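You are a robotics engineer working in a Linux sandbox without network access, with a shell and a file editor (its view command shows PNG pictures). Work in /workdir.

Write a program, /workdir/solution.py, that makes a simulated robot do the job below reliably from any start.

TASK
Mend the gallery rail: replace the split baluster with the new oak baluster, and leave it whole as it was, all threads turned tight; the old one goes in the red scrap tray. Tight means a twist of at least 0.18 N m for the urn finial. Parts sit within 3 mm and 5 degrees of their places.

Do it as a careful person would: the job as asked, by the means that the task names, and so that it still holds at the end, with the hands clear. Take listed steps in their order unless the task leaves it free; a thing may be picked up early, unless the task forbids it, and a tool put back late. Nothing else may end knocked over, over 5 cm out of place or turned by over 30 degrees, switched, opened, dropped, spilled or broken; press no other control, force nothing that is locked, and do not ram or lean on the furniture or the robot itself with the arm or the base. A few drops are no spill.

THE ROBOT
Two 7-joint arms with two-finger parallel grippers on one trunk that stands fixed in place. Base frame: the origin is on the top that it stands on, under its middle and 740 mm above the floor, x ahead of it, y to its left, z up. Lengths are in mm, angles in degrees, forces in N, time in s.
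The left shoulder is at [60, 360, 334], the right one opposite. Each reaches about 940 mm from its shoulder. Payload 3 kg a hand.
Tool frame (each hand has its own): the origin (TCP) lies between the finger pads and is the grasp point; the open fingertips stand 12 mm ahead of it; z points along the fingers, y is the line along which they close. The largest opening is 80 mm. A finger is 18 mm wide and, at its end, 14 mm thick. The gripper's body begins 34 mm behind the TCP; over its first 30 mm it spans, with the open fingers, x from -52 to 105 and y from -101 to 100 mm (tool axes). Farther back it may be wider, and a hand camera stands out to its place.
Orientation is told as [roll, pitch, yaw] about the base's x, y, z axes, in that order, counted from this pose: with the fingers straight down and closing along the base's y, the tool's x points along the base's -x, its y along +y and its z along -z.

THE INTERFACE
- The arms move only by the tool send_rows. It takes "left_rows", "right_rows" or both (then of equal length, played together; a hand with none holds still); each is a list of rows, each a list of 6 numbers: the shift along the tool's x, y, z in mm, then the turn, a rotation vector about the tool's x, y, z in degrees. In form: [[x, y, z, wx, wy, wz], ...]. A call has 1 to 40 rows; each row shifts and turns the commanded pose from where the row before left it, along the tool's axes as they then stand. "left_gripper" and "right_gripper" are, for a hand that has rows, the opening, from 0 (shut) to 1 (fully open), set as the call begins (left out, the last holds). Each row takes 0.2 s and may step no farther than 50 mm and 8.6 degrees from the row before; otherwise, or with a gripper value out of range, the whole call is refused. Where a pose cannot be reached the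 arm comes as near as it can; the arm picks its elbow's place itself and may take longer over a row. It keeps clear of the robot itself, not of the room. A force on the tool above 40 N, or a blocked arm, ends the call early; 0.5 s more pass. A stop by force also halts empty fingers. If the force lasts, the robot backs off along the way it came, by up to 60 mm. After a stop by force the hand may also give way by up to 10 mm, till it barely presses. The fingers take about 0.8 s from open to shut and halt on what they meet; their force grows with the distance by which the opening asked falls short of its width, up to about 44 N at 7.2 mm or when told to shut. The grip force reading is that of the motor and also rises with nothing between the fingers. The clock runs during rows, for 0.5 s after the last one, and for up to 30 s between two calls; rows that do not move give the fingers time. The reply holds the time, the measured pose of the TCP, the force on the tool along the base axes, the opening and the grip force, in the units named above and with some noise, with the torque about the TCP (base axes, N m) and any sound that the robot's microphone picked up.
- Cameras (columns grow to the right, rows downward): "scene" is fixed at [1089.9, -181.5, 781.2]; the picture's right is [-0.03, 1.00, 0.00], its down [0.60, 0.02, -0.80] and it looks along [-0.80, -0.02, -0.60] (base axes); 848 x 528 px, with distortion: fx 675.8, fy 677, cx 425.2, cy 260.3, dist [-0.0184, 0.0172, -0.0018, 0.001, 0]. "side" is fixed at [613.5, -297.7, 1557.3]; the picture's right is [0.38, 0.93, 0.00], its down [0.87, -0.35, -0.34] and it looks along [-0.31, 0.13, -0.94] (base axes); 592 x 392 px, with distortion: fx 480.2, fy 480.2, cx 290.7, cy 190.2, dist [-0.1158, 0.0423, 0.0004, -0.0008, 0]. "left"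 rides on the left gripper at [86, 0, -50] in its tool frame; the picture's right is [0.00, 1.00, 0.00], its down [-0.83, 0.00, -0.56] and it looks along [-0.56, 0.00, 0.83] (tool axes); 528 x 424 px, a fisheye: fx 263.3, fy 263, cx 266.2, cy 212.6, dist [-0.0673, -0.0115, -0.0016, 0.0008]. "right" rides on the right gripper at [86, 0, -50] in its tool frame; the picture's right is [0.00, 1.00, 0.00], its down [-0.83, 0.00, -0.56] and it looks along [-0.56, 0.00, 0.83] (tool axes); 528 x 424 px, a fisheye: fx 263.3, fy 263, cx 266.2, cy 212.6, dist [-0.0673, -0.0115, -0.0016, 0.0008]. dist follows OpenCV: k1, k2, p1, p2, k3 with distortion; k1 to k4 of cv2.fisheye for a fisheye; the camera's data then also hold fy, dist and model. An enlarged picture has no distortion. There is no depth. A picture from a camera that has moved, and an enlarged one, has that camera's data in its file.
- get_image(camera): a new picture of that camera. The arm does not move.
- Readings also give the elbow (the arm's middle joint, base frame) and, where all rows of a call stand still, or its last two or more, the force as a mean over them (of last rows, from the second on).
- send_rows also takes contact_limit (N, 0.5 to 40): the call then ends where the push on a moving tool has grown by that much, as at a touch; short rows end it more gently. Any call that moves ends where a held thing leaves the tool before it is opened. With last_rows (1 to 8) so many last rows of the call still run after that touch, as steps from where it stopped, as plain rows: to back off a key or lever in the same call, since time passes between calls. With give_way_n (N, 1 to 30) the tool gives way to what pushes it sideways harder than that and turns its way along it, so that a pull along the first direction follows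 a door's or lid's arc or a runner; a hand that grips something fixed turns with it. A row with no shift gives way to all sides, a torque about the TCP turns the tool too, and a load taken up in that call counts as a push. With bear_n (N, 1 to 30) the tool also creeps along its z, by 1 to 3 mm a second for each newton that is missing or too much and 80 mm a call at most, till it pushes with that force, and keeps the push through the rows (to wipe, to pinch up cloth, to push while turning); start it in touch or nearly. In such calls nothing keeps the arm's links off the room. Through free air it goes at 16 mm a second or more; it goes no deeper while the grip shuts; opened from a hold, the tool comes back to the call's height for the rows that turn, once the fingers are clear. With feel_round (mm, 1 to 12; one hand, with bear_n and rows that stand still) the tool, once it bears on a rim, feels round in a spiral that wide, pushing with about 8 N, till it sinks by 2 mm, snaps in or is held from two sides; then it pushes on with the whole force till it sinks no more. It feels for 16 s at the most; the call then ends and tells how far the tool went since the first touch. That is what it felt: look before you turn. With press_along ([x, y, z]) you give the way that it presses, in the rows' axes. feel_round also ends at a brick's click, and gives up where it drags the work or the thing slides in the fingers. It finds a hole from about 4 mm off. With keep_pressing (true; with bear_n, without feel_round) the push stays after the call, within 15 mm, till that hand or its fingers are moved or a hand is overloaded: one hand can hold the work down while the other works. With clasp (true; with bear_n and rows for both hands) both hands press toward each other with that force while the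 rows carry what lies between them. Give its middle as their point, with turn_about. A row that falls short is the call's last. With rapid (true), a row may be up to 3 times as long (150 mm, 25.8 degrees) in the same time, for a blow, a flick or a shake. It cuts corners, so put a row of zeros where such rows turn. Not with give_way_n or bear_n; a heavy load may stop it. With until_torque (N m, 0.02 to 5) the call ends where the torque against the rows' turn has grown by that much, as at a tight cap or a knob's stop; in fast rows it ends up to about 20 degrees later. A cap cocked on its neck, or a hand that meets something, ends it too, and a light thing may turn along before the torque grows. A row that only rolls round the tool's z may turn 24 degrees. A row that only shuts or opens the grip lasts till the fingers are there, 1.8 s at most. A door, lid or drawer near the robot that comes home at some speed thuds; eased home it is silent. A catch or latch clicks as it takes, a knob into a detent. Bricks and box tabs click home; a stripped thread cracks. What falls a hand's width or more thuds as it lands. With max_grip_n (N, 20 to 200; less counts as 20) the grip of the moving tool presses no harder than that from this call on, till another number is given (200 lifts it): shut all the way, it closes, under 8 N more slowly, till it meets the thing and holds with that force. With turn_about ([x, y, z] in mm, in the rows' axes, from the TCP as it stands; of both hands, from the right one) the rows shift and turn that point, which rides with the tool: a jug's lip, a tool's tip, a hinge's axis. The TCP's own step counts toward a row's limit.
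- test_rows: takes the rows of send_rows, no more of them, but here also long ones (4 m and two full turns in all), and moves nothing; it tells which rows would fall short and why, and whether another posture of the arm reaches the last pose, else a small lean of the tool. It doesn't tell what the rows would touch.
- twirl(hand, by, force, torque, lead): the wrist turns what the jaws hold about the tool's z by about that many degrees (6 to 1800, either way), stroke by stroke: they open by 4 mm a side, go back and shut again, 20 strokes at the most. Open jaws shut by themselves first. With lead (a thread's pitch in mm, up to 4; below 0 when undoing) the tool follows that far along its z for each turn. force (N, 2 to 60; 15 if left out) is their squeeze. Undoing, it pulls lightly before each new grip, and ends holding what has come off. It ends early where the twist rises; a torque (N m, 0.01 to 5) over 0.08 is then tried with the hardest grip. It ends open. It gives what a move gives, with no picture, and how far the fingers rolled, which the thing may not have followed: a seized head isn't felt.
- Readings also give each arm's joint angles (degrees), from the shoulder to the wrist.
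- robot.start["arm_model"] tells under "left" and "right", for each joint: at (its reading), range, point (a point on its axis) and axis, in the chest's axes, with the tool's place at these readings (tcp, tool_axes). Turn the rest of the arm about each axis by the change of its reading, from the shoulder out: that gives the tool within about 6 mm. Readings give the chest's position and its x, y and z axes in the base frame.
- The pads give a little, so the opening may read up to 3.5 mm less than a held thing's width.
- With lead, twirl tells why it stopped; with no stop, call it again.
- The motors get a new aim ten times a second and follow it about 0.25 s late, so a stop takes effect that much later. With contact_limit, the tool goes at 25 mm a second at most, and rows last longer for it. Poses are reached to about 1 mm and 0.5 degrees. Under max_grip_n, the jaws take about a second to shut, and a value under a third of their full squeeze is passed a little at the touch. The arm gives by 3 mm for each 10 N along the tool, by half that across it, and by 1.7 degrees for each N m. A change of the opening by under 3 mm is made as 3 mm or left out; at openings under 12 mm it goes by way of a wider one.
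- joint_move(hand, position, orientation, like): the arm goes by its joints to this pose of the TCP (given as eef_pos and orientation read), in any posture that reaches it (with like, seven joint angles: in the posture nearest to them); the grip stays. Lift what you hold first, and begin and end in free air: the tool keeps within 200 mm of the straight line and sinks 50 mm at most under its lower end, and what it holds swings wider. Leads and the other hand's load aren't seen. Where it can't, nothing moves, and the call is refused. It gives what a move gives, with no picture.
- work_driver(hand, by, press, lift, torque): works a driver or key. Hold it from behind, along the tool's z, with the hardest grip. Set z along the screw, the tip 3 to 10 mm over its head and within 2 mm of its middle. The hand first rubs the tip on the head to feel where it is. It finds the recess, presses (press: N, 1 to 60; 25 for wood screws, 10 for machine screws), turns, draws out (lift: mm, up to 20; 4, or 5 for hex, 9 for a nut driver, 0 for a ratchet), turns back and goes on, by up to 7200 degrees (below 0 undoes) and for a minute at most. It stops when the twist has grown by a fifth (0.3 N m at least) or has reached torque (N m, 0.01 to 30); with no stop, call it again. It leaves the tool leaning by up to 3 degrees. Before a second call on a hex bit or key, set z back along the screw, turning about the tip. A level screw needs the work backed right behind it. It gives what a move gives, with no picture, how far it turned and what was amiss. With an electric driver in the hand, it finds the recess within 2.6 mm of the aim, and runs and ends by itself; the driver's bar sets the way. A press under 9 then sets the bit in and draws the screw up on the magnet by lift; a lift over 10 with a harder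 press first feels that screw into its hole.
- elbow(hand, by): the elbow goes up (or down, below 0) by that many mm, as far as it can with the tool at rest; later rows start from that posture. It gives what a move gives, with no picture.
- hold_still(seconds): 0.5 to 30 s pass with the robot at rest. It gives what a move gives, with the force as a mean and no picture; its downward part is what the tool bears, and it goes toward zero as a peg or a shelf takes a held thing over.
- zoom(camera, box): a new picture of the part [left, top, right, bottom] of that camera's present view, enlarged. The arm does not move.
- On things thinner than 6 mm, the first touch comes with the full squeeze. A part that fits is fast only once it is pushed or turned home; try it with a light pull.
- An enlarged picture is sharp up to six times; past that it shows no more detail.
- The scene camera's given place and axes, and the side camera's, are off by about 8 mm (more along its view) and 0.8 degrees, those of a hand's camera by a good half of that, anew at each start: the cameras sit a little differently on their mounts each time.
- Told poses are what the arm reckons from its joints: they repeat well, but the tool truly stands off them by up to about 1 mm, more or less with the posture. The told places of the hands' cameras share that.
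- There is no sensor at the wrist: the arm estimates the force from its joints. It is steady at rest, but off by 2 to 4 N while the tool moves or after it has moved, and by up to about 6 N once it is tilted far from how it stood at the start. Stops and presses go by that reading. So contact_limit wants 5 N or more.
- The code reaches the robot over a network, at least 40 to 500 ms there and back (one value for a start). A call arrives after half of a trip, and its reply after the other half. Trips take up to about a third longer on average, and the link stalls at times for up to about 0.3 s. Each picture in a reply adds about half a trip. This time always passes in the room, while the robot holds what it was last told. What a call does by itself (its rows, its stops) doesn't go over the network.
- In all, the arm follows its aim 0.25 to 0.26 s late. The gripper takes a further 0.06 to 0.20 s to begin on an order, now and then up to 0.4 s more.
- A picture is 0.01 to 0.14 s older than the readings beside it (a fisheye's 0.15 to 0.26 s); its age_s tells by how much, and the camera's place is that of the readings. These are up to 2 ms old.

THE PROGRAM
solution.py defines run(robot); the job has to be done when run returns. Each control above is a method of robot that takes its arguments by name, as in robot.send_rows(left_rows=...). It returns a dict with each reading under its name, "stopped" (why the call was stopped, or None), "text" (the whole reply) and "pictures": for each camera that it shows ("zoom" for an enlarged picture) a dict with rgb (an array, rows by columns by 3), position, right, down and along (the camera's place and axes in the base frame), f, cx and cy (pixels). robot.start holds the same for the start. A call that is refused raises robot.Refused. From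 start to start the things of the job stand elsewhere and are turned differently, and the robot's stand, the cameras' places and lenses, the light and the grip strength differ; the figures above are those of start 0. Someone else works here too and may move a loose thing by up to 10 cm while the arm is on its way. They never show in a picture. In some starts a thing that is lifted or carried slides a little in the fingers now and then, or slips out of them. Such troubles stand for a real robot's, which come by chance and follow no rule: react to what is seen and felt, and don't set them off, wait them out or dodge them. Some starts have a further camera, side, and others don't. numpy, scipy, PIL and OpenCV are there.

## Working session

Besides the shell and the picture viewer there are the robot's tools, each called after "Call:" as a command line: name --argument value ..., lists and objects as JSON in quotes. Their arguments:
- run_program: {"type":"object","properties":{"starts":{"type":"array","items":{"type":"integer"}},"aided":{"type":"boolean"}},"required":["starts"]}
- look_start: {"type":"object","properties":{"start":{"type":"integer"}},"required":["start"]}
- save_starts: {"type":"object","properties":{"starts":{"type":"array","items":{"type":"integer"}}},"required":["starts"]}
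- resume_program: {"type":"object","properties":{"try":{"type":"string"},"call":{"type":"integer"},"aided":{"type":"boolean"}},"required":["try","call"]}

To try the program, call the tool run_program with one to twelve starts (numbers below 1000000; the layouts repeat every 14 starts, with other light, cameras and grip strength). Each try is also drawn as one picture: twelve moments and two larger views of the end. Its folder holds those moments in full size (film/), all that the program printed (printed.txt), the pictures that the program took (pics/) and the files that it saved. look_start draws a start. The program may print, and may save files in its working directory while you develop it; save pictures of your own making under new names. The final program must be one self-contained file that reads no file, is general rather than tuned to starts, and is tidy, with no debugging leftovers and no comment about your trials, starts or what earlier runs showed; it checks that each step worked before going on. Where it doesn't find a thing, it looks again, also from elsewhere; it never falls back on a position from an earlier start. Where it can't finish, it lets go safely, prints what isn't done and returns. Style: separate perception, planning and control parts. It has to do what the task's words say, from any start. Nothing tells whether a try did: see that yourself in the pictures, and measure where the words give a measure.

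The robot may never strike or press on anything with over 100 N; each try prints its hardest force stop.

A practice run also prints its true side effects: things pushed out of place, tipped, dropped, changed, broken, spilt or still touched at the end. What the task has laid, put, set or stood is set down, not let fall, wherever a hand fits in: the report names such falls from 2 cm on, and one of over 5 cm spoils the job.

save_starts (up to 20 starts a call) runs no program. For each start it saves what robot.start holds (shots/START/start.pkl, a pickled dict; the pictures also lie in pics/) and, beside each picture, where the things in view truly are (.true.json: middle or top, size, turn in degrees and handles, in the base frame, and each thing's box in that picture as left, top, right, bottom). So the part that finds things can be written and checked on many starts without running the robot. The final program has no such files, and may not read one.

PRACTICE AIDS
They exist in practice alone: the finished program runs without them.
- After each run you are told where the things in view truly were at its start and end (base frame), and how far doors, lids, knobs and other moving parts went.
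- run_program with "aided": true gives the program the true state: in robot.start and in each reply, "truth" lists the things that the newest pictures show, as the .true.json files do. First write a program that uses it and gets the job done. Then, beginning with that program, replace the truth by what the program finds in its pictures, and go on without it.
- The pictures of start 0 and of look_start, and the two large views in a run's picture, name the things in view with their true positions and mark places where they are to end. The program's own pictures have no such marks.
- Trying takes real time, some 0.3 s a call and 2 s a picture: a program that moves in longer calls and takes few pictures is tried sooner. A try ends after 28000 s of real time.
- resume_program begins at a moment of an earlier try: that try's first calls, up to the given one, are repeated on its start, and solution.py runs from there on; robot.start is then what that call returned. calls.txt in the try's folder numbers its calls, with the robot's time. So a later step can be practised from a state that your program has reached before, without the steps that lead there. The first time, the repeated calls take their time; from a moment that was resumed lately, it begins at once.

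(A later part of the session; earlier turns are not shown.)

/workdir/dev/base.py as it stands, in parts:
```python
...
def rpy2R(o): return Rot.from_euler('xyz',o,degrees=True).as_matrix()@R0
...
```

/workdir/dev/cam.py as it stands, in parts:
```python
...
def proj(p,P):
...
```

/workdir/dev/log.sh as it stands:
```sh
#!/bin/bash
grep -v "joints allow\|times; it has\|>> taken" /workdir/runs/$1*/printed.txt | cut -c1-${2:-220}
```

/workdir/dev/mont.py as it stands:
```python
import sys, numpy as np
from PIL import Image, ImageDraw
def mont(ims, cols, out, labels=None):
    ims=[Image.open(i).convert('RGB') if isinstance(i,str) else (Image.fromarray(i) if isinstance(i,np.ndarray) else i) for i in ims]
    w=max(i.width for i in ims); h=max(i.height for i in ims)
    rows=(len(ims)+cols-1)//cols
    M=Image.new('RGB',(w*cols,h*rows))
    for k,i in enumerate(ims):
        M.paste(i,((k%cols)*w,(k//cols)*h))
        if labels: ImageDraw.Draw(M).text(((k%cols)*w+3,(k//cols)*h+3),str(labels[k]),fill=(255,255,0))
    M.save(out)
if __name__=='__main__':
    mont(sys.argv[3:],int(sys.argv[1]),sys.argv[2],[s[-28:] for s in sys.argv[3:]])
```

```bash
cd /workdir; dev/log.sh 005 200 | grep -v "zoom\|get_image" | sed -n '22,75p'; ls runs/005_start7/pics | grep png | tr '\n' ' '
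```

```text
    t 451.9 p [256.9, 57.1, 175.6] o [-0.1, 0.1, 46.9] F [0.1, 3.2, 0.0] M [-0.13, 0.0, 0.0] w 80.0 0.0 q [28.2, -17.7, 32.1, 162.2, 17.0, 34.0, 91.8]
#12 send_rows {'left_gripper': 0, 'max_grip_n': 200} [1.7s] []  
    t 453.6 p [256.8, 57.3, 175.7] o [-0.1, 0.1, 46.9] F [0.8, 3.8, 0.0] M [-0.35, 0.22, -0.14] w 51.1 36.8 q [28.2, -17.7, 32.1, 162.2, 17.0, 34.0, 91.8]
#16 send_rows {} [2.8s] []  
    t 457.7 p [258.0, 56.3, 216.5] o [-0.1, 0.1, 46.9] F [-0.3, 0.8, -3.6] M [-0.06, -0.18, -0.12] w 51.1 37.1 q [29.4, -24.6, 29.9, 160.1, 18.0, 42.9, 90.6]
   TRUTH gallery[258,57,95]/47/0 oakbal[181,-25,90]/47/0 oakbal[219,16,90]/47/0 oakbal[258,57,90]/47/0 oakbal[451,34,11]/58/90 oakbal[334,139,90]/47/0 mortise[257,57,157]/47/0 molded[258,57,214]/47/0 
#20 send_rows {} [0.6s] []  
    t 459.2 p [256.6, 56.9, 239.9] o [0.3, -0.2, 46.9] F [1.1, 1.4, -3.2] M [-0.16, 0.05, -0.14] w 51.1 37.1 q [29.7, -28.1, 29.1, 158.6, 17.6, 48.2, 90.7]
#21 send_rows {} [1.4s] []  
    t 461.1 p [244.7, 204.5, 239.5] o [-0.1, 0.1, 47.2] F [-1.1, 2.4, -3.3] M [-0.3, -0.12, -0.06] w 51.1 36.6 q [-4.9, -77.6, 51.9, 173.7, 51.1, 81.5, 47.2]
#22 send_rows {} [0.8s] []  
    t 462.2 p [246.6, 203.9, 204.1] o [-0.1, 0.1, 47.2] F [1.5, 2.3, -1.9] M [-0.11, 0.11, 0.01] w 51.1 37.2 q [-16.9, -98.6, 70.3, 173.8, 71.4, 100.7, 36.3]
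#23 send_rows {'contact_limit': 8} [1.3s] []  
    t 464.1 p [247.4, 202.7, 195.3] o [0.3, -0.3, 47.2] F [-0.8, 1.3, -3.4] M [-0.04, -0.09, 0.07] w 51.1 37.2 q [-16.6, -98.8, 72.9, 173.9, 73.5, 100.5, 36.5]
#24 send_rows {'contact_limit': 8} [1.3s] []  
    t 466.2 p [250.1, 200.7, 183.8] o [0.6, 0.0, 47.2] F [0.3, 1.2, -2.7] M [-0.06, 0.03, 0.08] w 51.1 37.1 q [-17.1, -98.6, 76.2, 173.7, 76.7, 100.5, 36.2]
#25 send_rows {'contact_limit': 8} [1.4s] []  
    t 468.5 p [251.6, 200.1, 170.3] o [0.7, 0.1, 47.2] F [-0.4, 0.8, -1.3] M [-0.03, 0.05, 0.04] w 51.1 36.8 q [-16.6, -98.2, 79.8, 174.1, 80.2, 99.6, 36.4]
#26 send_rows {'left_gripper': 1} [0.5s] []  
    t 469.7 p [251.7, 200.2, 170.9] o [1.2, 0.0, 47.2] F [-0.3, 1.7, -1.3] M [-0.11, 0.02, -0.07] w 80.0 0.0 q [-17.1, -98.4, 79.7, 173.7, 79.7, 100.1, 36.2]
#27 send_rows {} [0.4s] []  
    t 471.0 p [245.2, 205.6, 259.5] o [-0.3, 0.0, 47.2] F [0.9, 2.3, 0.1] M [-0.25, 0.11, -0.14] w 80.0 0.1 q [-14.0, -87.8, 53.6, 170.7, 53.9, 93.2, 40.8]
   TRUTH gallery[258,57,95]/47/0 oakbal[181,-25,90]/47/0 oakbal[219,16,90]/47/0 oakbal[258,57,90]/47/0 oakbal[451,34,11]/58/90 oakbal[334,139,90]/47/0 mortise[257,57,157]/47/0 molded[240,210,9]/47/0 u
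#29 send_rows {} [0.5s] []  
    t 473.1 p [256.2, 56.1, 229.7] o [0.4, -0.1, 46.9] F [0.7, 3.5, -0.3] M [-0.32, 0.16, 0.07] w 80.0 0.1 q [-17.7, -75.7, 71.6, 153.2, 67.0, 85.5, 54.7]
   TRUTH gallery[258,57,95]/47/0 oakbal[181,-25,90]/47/0 oakbal[219,16,90]/47/0 oakbal[258,57,90]/47/0 oakbal[451,34,11]/58/90 oakbal[334,139,90]/47/0 mortise[257,57,157]/47/0 molded[240,210,9]/47/0 u
#35 send_rows {} [0.5s] []  
    t 476.1 p [257.7, 57.1, 159.9] o [-0.1, 0.3, 46.9] F [0.0, 2.8, -0.1] M [-0.37, 0.03, -0.03] w 80.0 0.1 q [-19.0, -74.6, 83.7, 155.8, 78.2, 78.7, 52.4]
#36 send_rows {'left_gripper': 0} [0.8s] []  
    t 477.5 p [257.5, 57.2, 159.9] o [-0.4, 0.1, 46.9] F [-0.1, 2.5, 0.3] M [-0.25, 0.07, -0.01] w 39.8 36.9 q [-18.7, -74.7, 83.7, 155.9, 78.3, 78.4, 52.6]
   TRUTH gallery[258,57,95]/47/0 oakbal[181,-25,90]/47/0 oakbal[219,16,90]/47/0 oakbal[258,57,90]/47/0 oakbal[451,34,11]/58/90 oakbal[334,139,90]/47/0 mortise[258,57,157]/47/0 molded[240,210,9]/47/0 u
#40 send_rows {} [2.6s] []  
    t 481.9 p [257.6, 56.4, 211.2] o [0.3, 0.0, 46.9] F [1.9, 1.0, -1.5] M [-0.04, 0.3, -0.13] w 39.8 36.6 q [-17.8, -74.8, 74.6, 154.1, 69.5, 83.1, 54.2]
   TRUTH gallery[258,57,95]/47/0 oakbal[181,-25,90]/47/0 oakbal[219,16,90]/47/0 oakbal[258,57,90]/47/0 oakbal[451,34,11]/58/90 oakbal[334,139,90]/47/0 mortise[257,56,208]/47/1 molded[240,210,9]/47/0 u
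#44 send_rows {} [1.3s] []  
    t 484.2 p [323.5, -3.5, 220.0] o [-0.1, -0.1, 47.3] F [-1.2, 2.7, -3.4] M [-0.23, -0.13, -0.02] w 39.8 36.9 q [-31.6, -58.1, 80.9, 139.8, 62.1, 71.4, 57.9]
#45 send_rows {} [1.3s] [] STOP stopped in row 5 (left hand): the force on the tool passed its limit at 40 N (the readings are from after the stop); the commanded pose is now the measured one
    t 485.9 p [323.1, -4.6, 125.5] o [0.5, -0.3, 47.3] F [0.5, 1.4, -0.5] M [-0.05, 0.07, 0.08] w 39.8 36.8 q [-39.9, -50.9, 98.5, 141.0, 67.6, 56.0, 56.6]
#46 send_rows {'contact_limit': 8} [1.1s] [] STOP stopped in row 3 (left hand): the force on the tool changed by as much as was asked; the commanded pose now lies on the row's line, as far along as th
    t 487.2 p [322.6, -4.2, 124.7] o [1.1, -0.4, 47.2] F [1.3, 2.0, -0.1] M [-0.11, 0.2, 0.04] w 39.8 36.6 q [-40.1, -50.9, 98.7, 140.8, 67.0, 56.4, 56.8]
#47 send_rows {'left_gripper': 0.7} [0.6s] []  
    t 488.3 p [323.2, -4.7, 125.2] o [0.8, -0.4, 47.2] F [2.1, 1.8, 2.2] M [-0.01, 0.41, 0.02] w 55.8 0.0 q [-40.1, -50.9, 98.7, 140.8, 67.2, 56.1, 56.7]
#48 send_rows {} [0.5s] []  
    t 489.9 p [322.1, -3.6, 259.1] o [-0.4, 0.2, 47.2] F [-0.1, 3.1, -1.6] M [-0.38, 0.04, -0.05] w 55.8 0.0 q [-27.0, -51.1, 74.7, 139.0, 53.3, 69.9, 62.3]
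#49 send_rows {} [0.8s] []  
    t 493.2 p [296.1, 98.5, 219.6] o [0.0, 0.0, -43.4] F [0.5, 1.9, 0.3] M [-0.17, 0.05, 0.1] w 55.8 0.0 q [-5.2, -40.6, 57.5, 159.3, 42.7, 54.1, -27.1]
   TRUTH gallery[258,57,95]/47/0 oakbal[181,-25,90]/47/0 oakbal[219,16,90]/47/0 oakbal[258,57,90]/47/0 oakbal[454,32,11]/58/90 oakbal[334,139,90]/47/0 mortise[325,1,7]/57/0 molded[240,210,9]/47/0 urnf
#54 send_rows {} [0.8s] []  
    t 497.4 p [295.7, 97.9, 219.5] o [-0.1, -0.2, 47.3] F [-0.8, 0.9, 1.7] M [-0.12, -0.15, -0.02] w 55.8 0.0 q [-16.4, -55.9, 67.8, 157.3, 56.5, 66.4, 53.8]
#56 send_rows {} [0.5s] []  
    t 499.5 p [295.3, 97.6, 142.4] o [0.0, -0.1, 47.1] F [0.8, 2.1, -1.7] M [-0.14, 0.17, -0.02] w 55.8 0.1 q [-23.9, -49.2, 84.0, 158.9, 67.6, 54.4, 49.4]
#57 send_rows {'left_gripper': 0} [0.5s] []  
    t 500.7 p [295.3, 97.7, 142.5] o [0.4, 0.2, 47.1] F [1.1, 1.2, -0.3] M [-0.1, 0.17, -0.04] w 21.4 37.3 q [-24.2, -48.9, 83.9, 158.7, 67.2, 54.8, 49.4]
#58 send_rows {} [1.7s] []  
054_left.png 058_left.png 059_zoom.png 060_zoom.png 062_left.png 063_zoom.png 064_zoom.png 073_left.png 075_left.png 076_zoom.png 077_zoom.png 078_zoom.png 079_zoom.png 083_left.png 084_zoom.png 085_zoom.png 087_left.png 088_zoom.png 089_zoom.png 096_left.png 097_zoom.png 098_zoom.png 099_zoom.png 101_zoom.png 106_scene.png 
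```

View /workdir/runs/005_start7/film.png

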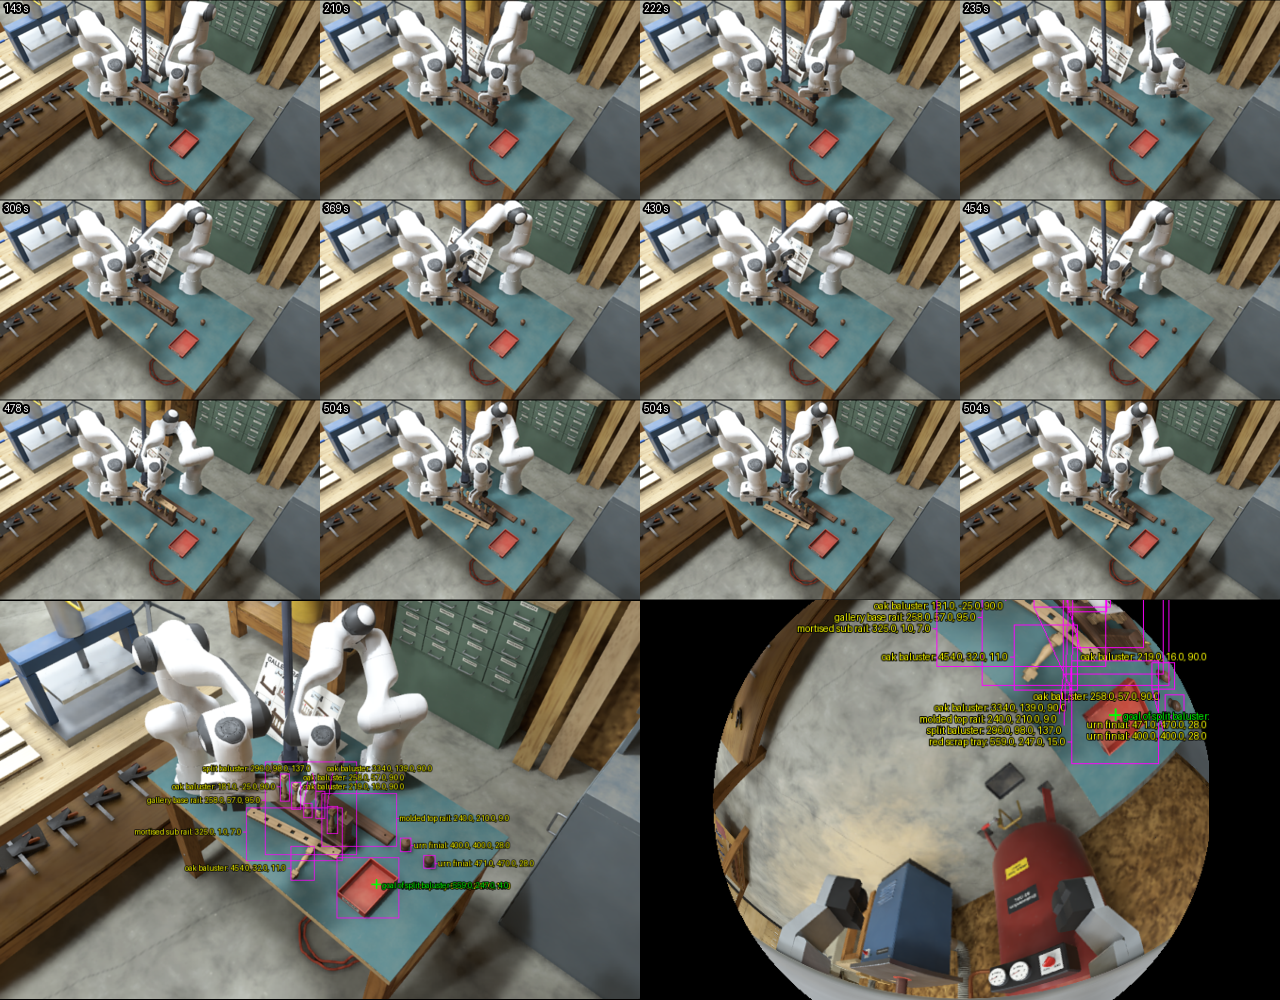

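```bash
cd /workdir/runs/005_start7/pics; python3 /workdir/dev/mont.py 4 /workdir/dev/view/a.png 058_left.png 059_zoom.png 063_zoom.png 075_left.png 076_zoom.png 078_zoom.png 079_zoom.png 088_zoom.png 096_left.png 097_zoom.png 098_zoom.png 101_zoom.png
```

```text
(no output)
```

View /workdir/dev/view/a.png

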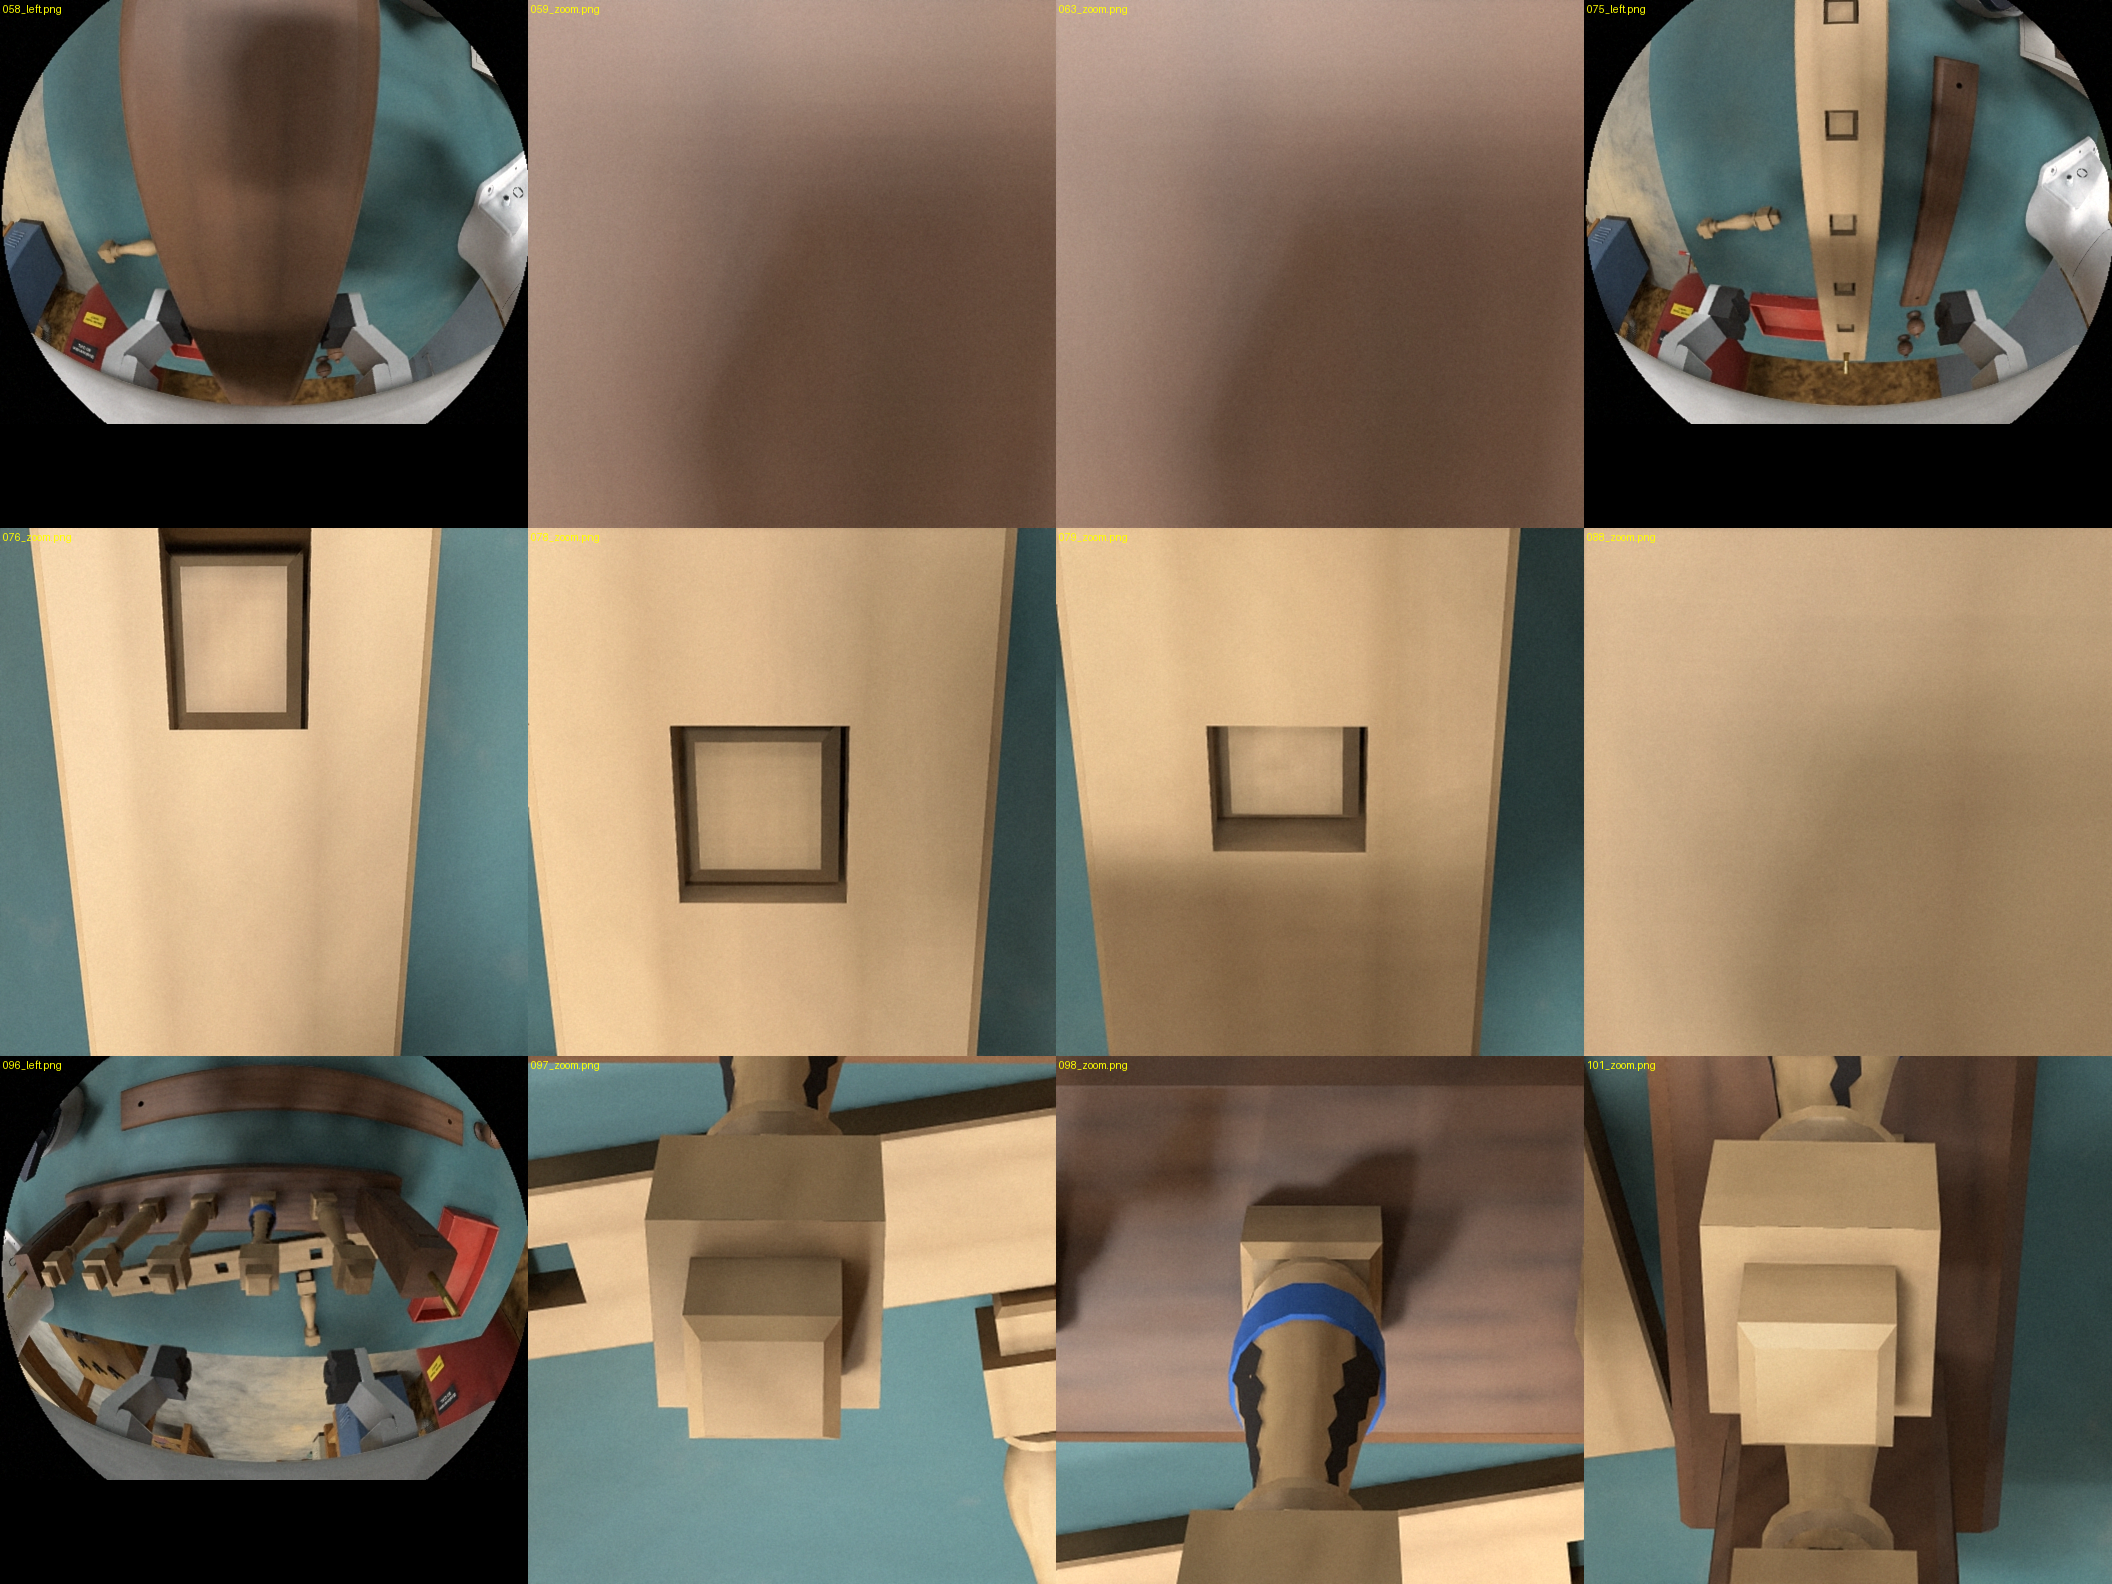

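Call:
save_starts --starts '[14,15,16,17,18,19,20,21,22,23,24,25,26,27]'

```text
shots/14: start.pkl, pics/000_scene.true.json, pics/000_right.true.json, pics/000_left.true.json, pics/000_side.true.json
shots/15: start.pkl, pics/000_scene.true.json, pics/000_right.true.json, pics/000_left.true.json, pics/000_side.true.json
shots/16: start.pkl, pics/000_scene.true.json, pics/000_right.true.json, pics/000_left.true.json, pics/000_side.true.json
shots/17: start.pkl, pics/000_scene.true.json, pics/000_right.true.json, pics/000_left.true.json, pics/000_side.true.json
shots/18: start.pkl, pics/000_scene.true.json, pics/000_right.true.json, pics/000_left.true.json, pics/000_side.true.json
shots/19: start.pkl, pics/000_scene.true.json, pics/000_right.true.json, pics/000_left.true.json, pics/000_side.true.json
shots/20: start.pkl, pics/000_scene.true.json, pics/000_right.true.json, pics/000_left.true.json, pics/000_side.true.json
shots/21: start.pkl, pics/000_scene.true.json, pics/000_right.true.json, pics/000_left.true.json, pics/000_side.true.json
shots/22: start.pkl, pics/000_scene.true.json, pics/000_right.true.json, pics/000_left.true.json, pics/000_side.true.json
shots/23: start.pkl, pics/000_scene.true.json, pics/000_right.true.json, pics/000_left.true.json, pics/000_side.true.json
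shots/24: start.pkl, pics/000_scene.true.json, pics/000_right.true.json, pics/000_left.true.json, pics/000_side.true.json
shots/25: start.pkl, pics/000_scene.true.json, pics/000_right.true.json, pics/000_left.true.json, pics/000_side.true.json
shots/26: start.pkl, pics/000_scene.true.json, pics/000_right.true.json, pics/000_left.true.json, pics/000_side.true.json
shots/27: start.pkl, pics/000_scene.true.json, pics/000_right.true.json, pics/000_left.true.json, pics/000_side.true.json
```

```bash
cd /workdir/dev; cat > o3.py <<'E'
from cam import *; from mont import mont; from base import rpy2R
ims=[]
for s in range(28):
    d=pickle.load(open(f'/workdir/shots/{s}/start.pkl','rb'))
    out=f"{s} {len(d['pictures'])} "
    for h in ('left','right'):
        p=d['pictures'][h]; R=rpy2R(d[h+'_orientation'])
        out+=f"{np.round(R.T@(p['position']-d[h+'_eef_pos']),1)} {np.round(R.T@p['along'],3)} {p['f']} {p['cx']} {p['cy']} {p['rgb'].shape[:2]} {p.get('model')} | " if h=='left' else f"{p['f']} {p['cx']} {np.round(R.T@p['along'],2)}"
    t=json.load(open(f'/workdir/shots/{s}/pics/000_scene.true.json'))['things']
    out+=str([(x['centre'][:2],x['yaw']) for x in t if x['name']=='split baluster' or (x['name']=='oak baluster' and x['tilt'])]) if s>13 else ''
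    print(out)
    if s in(1,2,5,9,12,16,20,25): ims.append(d['pictures']['left']['rgb'])
mont(ims,4,'view/a.png')
E
python3 o3.py
```

```text
0 4 [ 85.9   0.5 -49.5] [-0.563 -0.001  0.827] 263.3 266.2 212.6 (424, 528) fisheye | 263.3 266.2 [-0.56 -0.    0.83]
1 4 [ 87.1   0.4 -49.2] [-0.563  0.     0.826] 263.3 266.2 212.6 (424, 528) fisheye | 263.3 266.2 [-0.56  0.    0.83]
2 4 [ 85.8   0.  -49.7] [-0.563  0.     0.826] 263.3 266.2 212.6 (424, 528) fisheye | 263.3 266.2 [-0.56  0.    0.83]
3 4 [ 86.2  -0.1 -49.9] [-0.564  0.001  0.826] 263.3 266.2 212.6 (424, 528) fisheye | 263.3 266.2 [-0.56  0.    0.83]
4 4 [ 86.2   0.5 -50. ] [-0.562 -0.     0.827] 263.3 266.2 212.6 (424, 528) fisheye | 263.3 266.2 [-0.56  0.    0.83]
5 4 [ 86.   -0.3 -50. ] [-0.564 -0.     0.826] 263.3 266.2 212.6 (424, 528) fisheye | 263.3 266.2 [-0.56 -0.    0.83]
6 4 [ 86.3   0.4 -50.2] [-0.562 -0.002  0.827] 263.3 266.2 212.6 (424, 528) fisheye | 263.3 266.2 [-0.56 -0.    0.83]
7 4 [ 86.1  -0.1 -49.8] [-0.564 -0.     0.826] 263.3 266.2 212.6 (424, 528) fisheye | 263.3 266.2 [-0.56 -0.    0.83]
8 4 [ 86.6  -0.1 -50. ] [-0.563 -0.001  0.827] 263.3 266.2 212.6 (424, 528) fisheye | 263.3 266.2 [-0.56 -0.    0.83]
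9 4 [ 86.4   0.5 -49.8] [-0.563  0.001  0.826] 263.3 266.2 212.6 (424, 528) fisheye | 263.3 266.2 [-0.56  0.    0.83]
10 4 [ 85.7   0.6 -49.8] [-0.564 -0.     0.826] 263.3 266.2 212.6 (424, 528) fisheye | 263.3 266.2 [-0.56  0.    0.83]
11 4 [ 85.9   0.2 -49.9] [-0.563 -0.001  0.827] 263.3 266.2 212.6 (424, 528) fisheye | 263.3 266.2 [-0.56 -0.    0.83]
12 4 [ 86.2  -0.5 -49.9] [-0.562  0.     0.827] 263.3 266.2 212.6 (424, 528) fisheye | 263.3 266.2 [-0.56  0.    0.83]
13 4 [ 85.8   0.1 -49.8] [-0.562  0.001  0.827] 263.3 266.2 212.6 (424, 528) fisheye | 263.3 266.2 [-0.56  0.    0.83]
14 4 [ 86.5  -0.5 -50.1] [-0.562  0.001  0.827] 263.3 266.2 212.6 (424, 528) fisheye | 263.3 266.2 [-0.56  0.    0.83][([433.0, -61.0], 53.0), ([197.0, -60.0], 29.0)]
15 4 [ 86.5   0.5 -49.6] [-0.563  0.     0.827] 263.3 266.2 212.6 (424, 528) fisheye | 263.3 266.2 [-0.56 -0.    0.83][([400.0, -70.0], 53.0), ([193.0, -58.0], 36.0)]
16 4 [ 85.9  -0.6 -50. ] [-0.562  0.001  0.827] 263.3 266.2 212.6 (424, 528) fisheye | 263.3 266.2 [-0.56  0.    0.83][([349.0, 163.0], 98.0), ([190.0, -26.0], 109.0)]
17 4 [ 86.5   0.3 -50. ] [-0.562 -0.002  0.827] 263.3 266.2 212.6 (424, 528) fisheye | 263.3 266.2 [-0.56 -0.    0.83][([295.0, 123.0], 108.0), ([168.0, -53.0], 91.0)]
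18 4 [ 86.1  -0.3 -49.9] [-0.561 -0.001  0.828] 263.3 266.2 212.6 (424, 528) fisheye | 263.3 266.2 [-0.56 -0.    0.83][([381.0, -102.0], 34.0), ([172.0, -31.0], 59.0)]
19 4 [ 86.   -0.4 -49.7] [-0.563 -0.001  0.826] 263.3 266.2 212.6 (424, 528) fisheye | 263.3 266.2 [-0.56 -0.    0.83][([383.0, -30.0], 15.0), ([168.0, -2.0], 54.0)]
20 4 [ 86.3   0.3 -49.7] [-0.562 -0.     0.827] 263.3 266.2 212.6 (424, 528) fisheye | 263.3 266.2 [-0.56  0.    0.83][([418.0, 15.0], 53.0), ([200.0, 5.0], 35.0)]
21 4 [ 86.    0.  -49.9] [-0.563  0.001  0.827] 263.3 266.2 212.6 (424, 528) fisheye | 263.3 266.2 [-0.56  0.    0.83][([451.0, 34.0], 58.0), ([297.0, 98.0], 47.0)]
22 4 [ 86.    0.1 -50. ] [-0.562 -0.     0.827] 263.3 266.2 212.6 (424, 528) fisheye | 263.3 266.2 [-0.56  0.    0.83][([517.0, 95.0], 38.0), ([304.0, 23.0], 46.0)]
23 4 [ 85.9   0.2 -49.9] [-0.562 -0.     0.827] 263.3 266.2 212.6 (424, 528) fisheye | 263.3 266.2 [-0.56  0.    0.83][([383.0, -63.0], 42.0), ([161.0, -60.0], 45.0)]
24 4 [ 86.1   0.5 -49.8] [-0.562  0.     0.827] 263.3 266.2 212.6 (424, 528) fisheye | 263.3 266.2 [-0.56  0.    0.83][([375.0, -84.0], 29.0), ([167.0, -38.0], 50.0)]
25 4 [ 86.5  -0.4 -49.8] [-0.563  0.     0.826] 263.3 266.2 212.6 (424, 528) fisheye | 263.3 266.2 [-0.56 -0.    0.83][([348.0, 144.0], 100.0), ([205.0, -3.0], 84.0)]
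26 4 [ 85.8  -0.7 -49.8] [-0.562  0.001  0.827] 263.3 266.2 212.6 (424, 528) fisheye | 263.3 266.2 [-0.56  0.    0.83][([502.0, 92.0], 56.0), ([252.0, 41.0], 41.0)]
27 4 [ 85.6  -0.3 -50.3] [-0.562  0.     0.827] 263.3 266.2 212.6 (424, 528) fisheye | 263.3 266.2 [-0.56  0.    0.83][([372.0, -55.0], 83.0), ([191.0, -50.0], 43.0)]
```

View /workdir/dev/view/a.png

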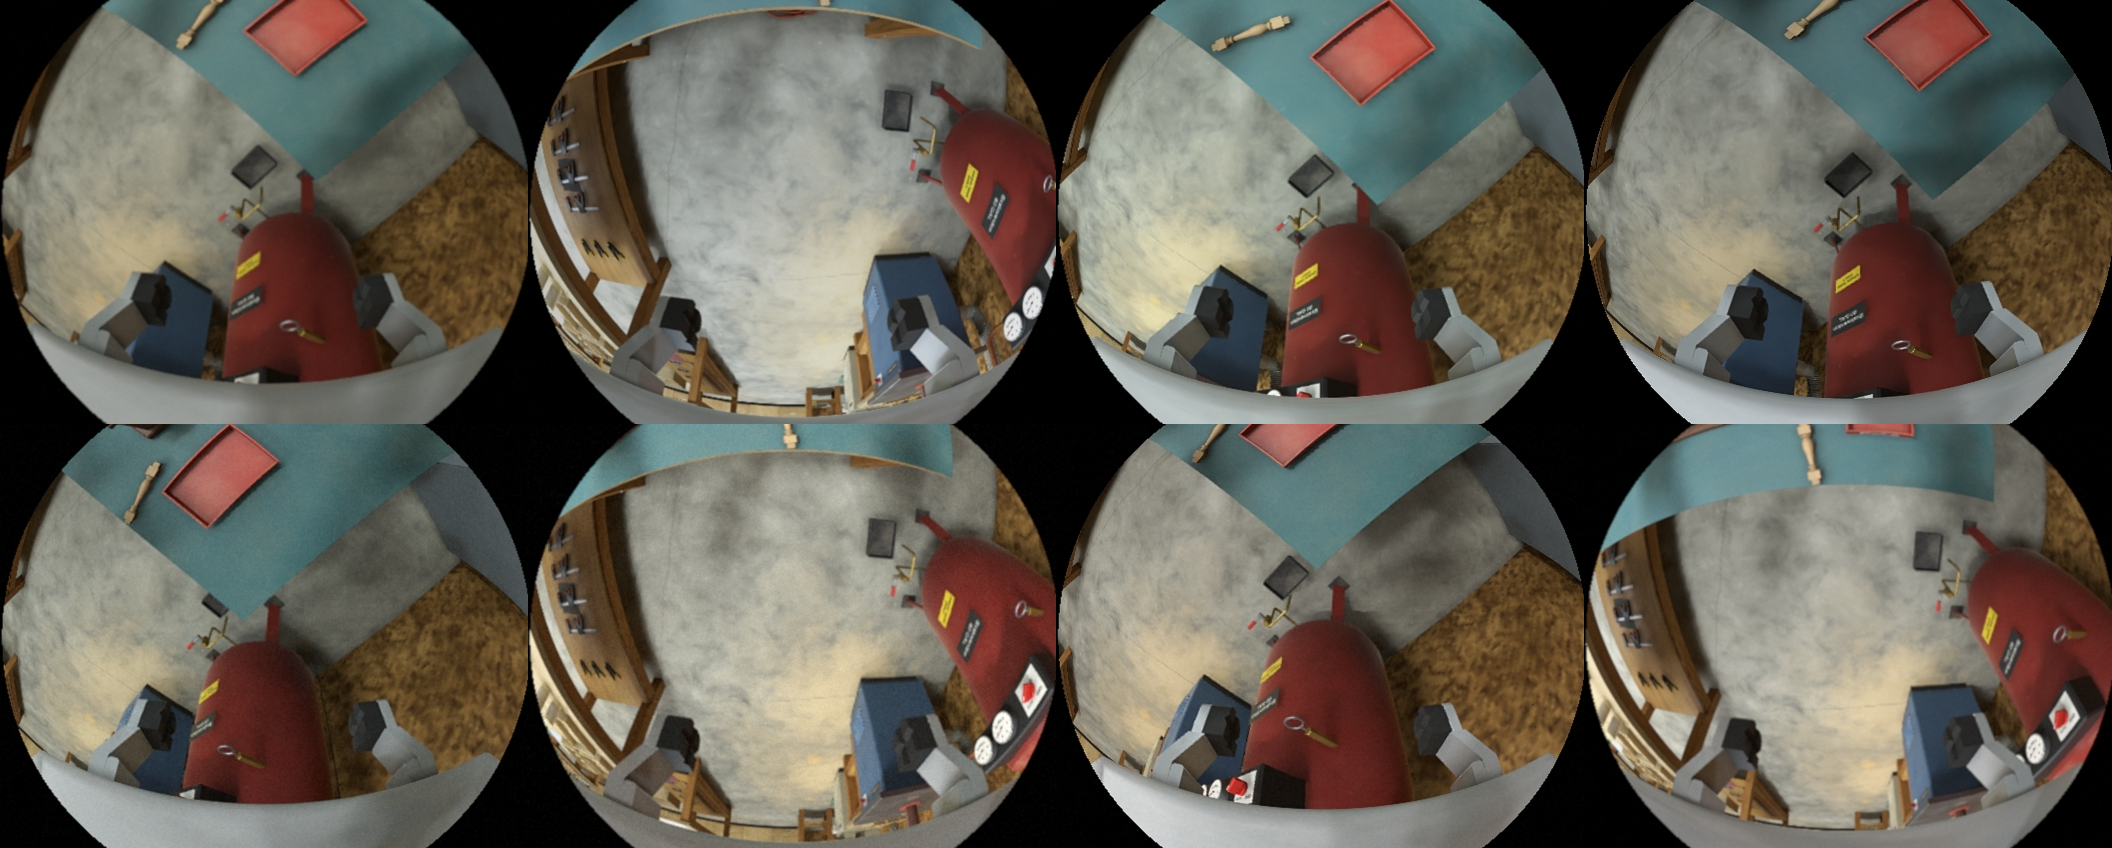

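```bash
cd /workdir/dev; cat > kin.py <<'E'
import numpy as np
from scipy.spatial.transform import Rotation as Rot
def skew(a): return np.array([[0,-a[2],a[1]],[a[2],0,-a[0]],[-a[1],a[0],0.]])
class Kin:
    def __init__(s,m,chest=(0,0,334.)):
        s.at=np.array(m['at']); s.lim=np.array(m['range']); s.P=np.array(m['point'])+chest
        s.A=np.array(m['axis']); s.A/=np.linalg.norm(s.A,axis=1)[:,None]
        s.K=np.array([skew(a) for a in s.A]); s.K2=s.K@s.K
        s.tcp=np.array(m['tcp'])+chest; s.R=Rot.from_matrix(np.array(m['tool_axes']).T).as_matrix()
    def chain(s,q):
        q=np.atleast_2d(q); d=np.radians(q-s.at); n=len(q)
        R=np.broadcast_to(np.eye(3),(n,3,3)); t=np.zeros((n,3)); P=[];A=[]
        for i in range(7):
            p=R@s.P[i]+t; P.append(p); A.append(R@s.A[i])
            R=R@(np.eye(3)+np.sin(d[:,i])[:,None,None]*s.K[i]+(1-np.cos(d[:,i]))[:,None,None]*s.K2[i])
            t=p-R@s.P[i]
        return np.stack(P,1),np.stack(A,1),R@s.tcp+t,R@s.R
    def ik(s,p,R,q,iters=40):
        q=np.array(np.atleast_2d(q),float)
        for _ in range(iters):
            P,A,pt,Rt=s.chain(q)
            e=np.concatenate([(p-pt)/300,Rot.from_matrix(R@Rt.transpose(0,2,1)).as_rotvec()],1)
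            J=np.concatenate([np.cross(A,pt[:,None]-P)/300,A],2)
            n=np.linalg.norm(e,axis=1)
            if n.max()<1e-5: break
            H=J.transpose(0,2,1)@J+(1e-5+.05*n*n)[:,None,None]*np.eye(6)
            dq=np.degrees((J@np.linalg.solve(H,e[...,None]))[...,0])
            q=np.clip(q+dq,s.lim[:,0],s.lim[:,1])
        return q,n<1e-3
    def spheres(s,q):
        P,A,pt,Rt=s.chain(q)
        S,U,E,W=P[:,1],P[:,2],P[:,3],P[:,4]; z=Rt[:,:,2]
        up=(U-S)/316; a2,a4,a6=A[:,1],A[:,3],A[:,5]
        fa=A[:,4]*np.sign(np.sum(A[:,4]*(W-E),1))[:,None]; Z=np.array([0,0,1.])
        L=[(S-Z*300,85),(S-Z*230,65),(S-Z*170,58),(S-Z*115-a2*15,58),(S-Z*60-a2*40,58),(S-a2*72,58),(S,58),(S+a2*72,58),
           (S+up*60+a2*40,58),(S+up*115+a2*15,58),(S+up*170,58),(S+up*225,58),((S+up*225+E)/2-a4*25,58),(E-a4*52,57),(E+a4*52,57),(E,57),
           ((E+W-fa*300)/2+a4*20,58),(W-fa*285,58),(W-fa*230,58),(W-fa*175+a6*45,45),(W-fa*130+a6*75,36),(W-fa*85+a6*85,36),(W-fa*40+a6*80,42),
           (W+a6*75,50),(W+a6*15,52),((W+pt-z*207)/2,52),(pt-z*245,48),(pt-z*205,48),(pt-z*165,48),(pt-z*125,48)]
        return np.stack([a for a,_ in L],1),np.array([r for _,r in L],float)
E
cat > o4.py <<'E'
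from cam import *; from mont import mont; from kin import *
import itertools,re
HB=[((-32,32),(-101,101),(-110,-34)),((-52,-30),(-20,20),(-75,-34)),((68,105),(-20,20),(-80,-34)),((-9,9),(40,54),(-12,12)),((-9,9),(-54,-40),(-12,12))]
ims=[]
for s,c in [(9,'scene'),(0,'scene'),(2,'scene'),(6,'scene')]:
    d=pickle.load(open(f'/workdir/shots/{s}/start.pkl','rb'))
    p=d['pictures'][c]; o=p['rgb'].copy()
    def sph(c,r,col):
        uv,ok=proj(p,c); 
        if ok: cv2.circle(o,tuple(int(a) for a in uv),int(r*p['f']/((c-p['position'])@p['along'])),col,1,cv2.LINE_AA)
    for h in('left','right'):
        k=Kin(d['arm_model'][h]); C,r=k.spheres(k.at)
        for a,b in zip(C[0],r): sph(a,b,(255,0,0))
        for B in HB:
            V=np.array(list(itertools.product(*B)))@k.R.T+k.tcp; uv,ok=proj(p,V)
            for i in range(8):
                for b in(1,2,4):
                    if not i&b: cv2.line(o,tuple(int(a) for a in uv[i]),tuple(int(a) for a in uv[i|b]),(0,255,0),1)
    for z in range(100,900,50): sph(np.array([-15-.2*(z-100),0,z]),22,(255,255,0))
    for x in(-70,-25,20,50): sph(np.array([x,0,75]),30,(255,255,0))
    sph(np.array([0,0,20]),50,(255,255,0))
    ims.append(o)
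mont(ims,2,'view/a.png')
d=pickle.load(open(f'/workdir/shots/7/start.pkl','rb')); k=Kin(d['arm_model']['left'])
err=[]
for l in open('/workdir/runs/005_start7/printed.txt'):
    m=re.search(r' p (\[.*?\]) o (\[.*?\]).* q (\[.*?\])',l)
    if m: err.append(k.chain(eval(m[3]))[2][0]-eval(m[1]))
print(np.mean(err,0),np.std(err,0),np.abs(err).max(0))
E
python3 o4.py
```

```text
[0.04405747 0.05237624 0.09557407] [0.17954844 0.26083458 0.21452632] [0.46879431 0.55991323 0.5702392 ]
```

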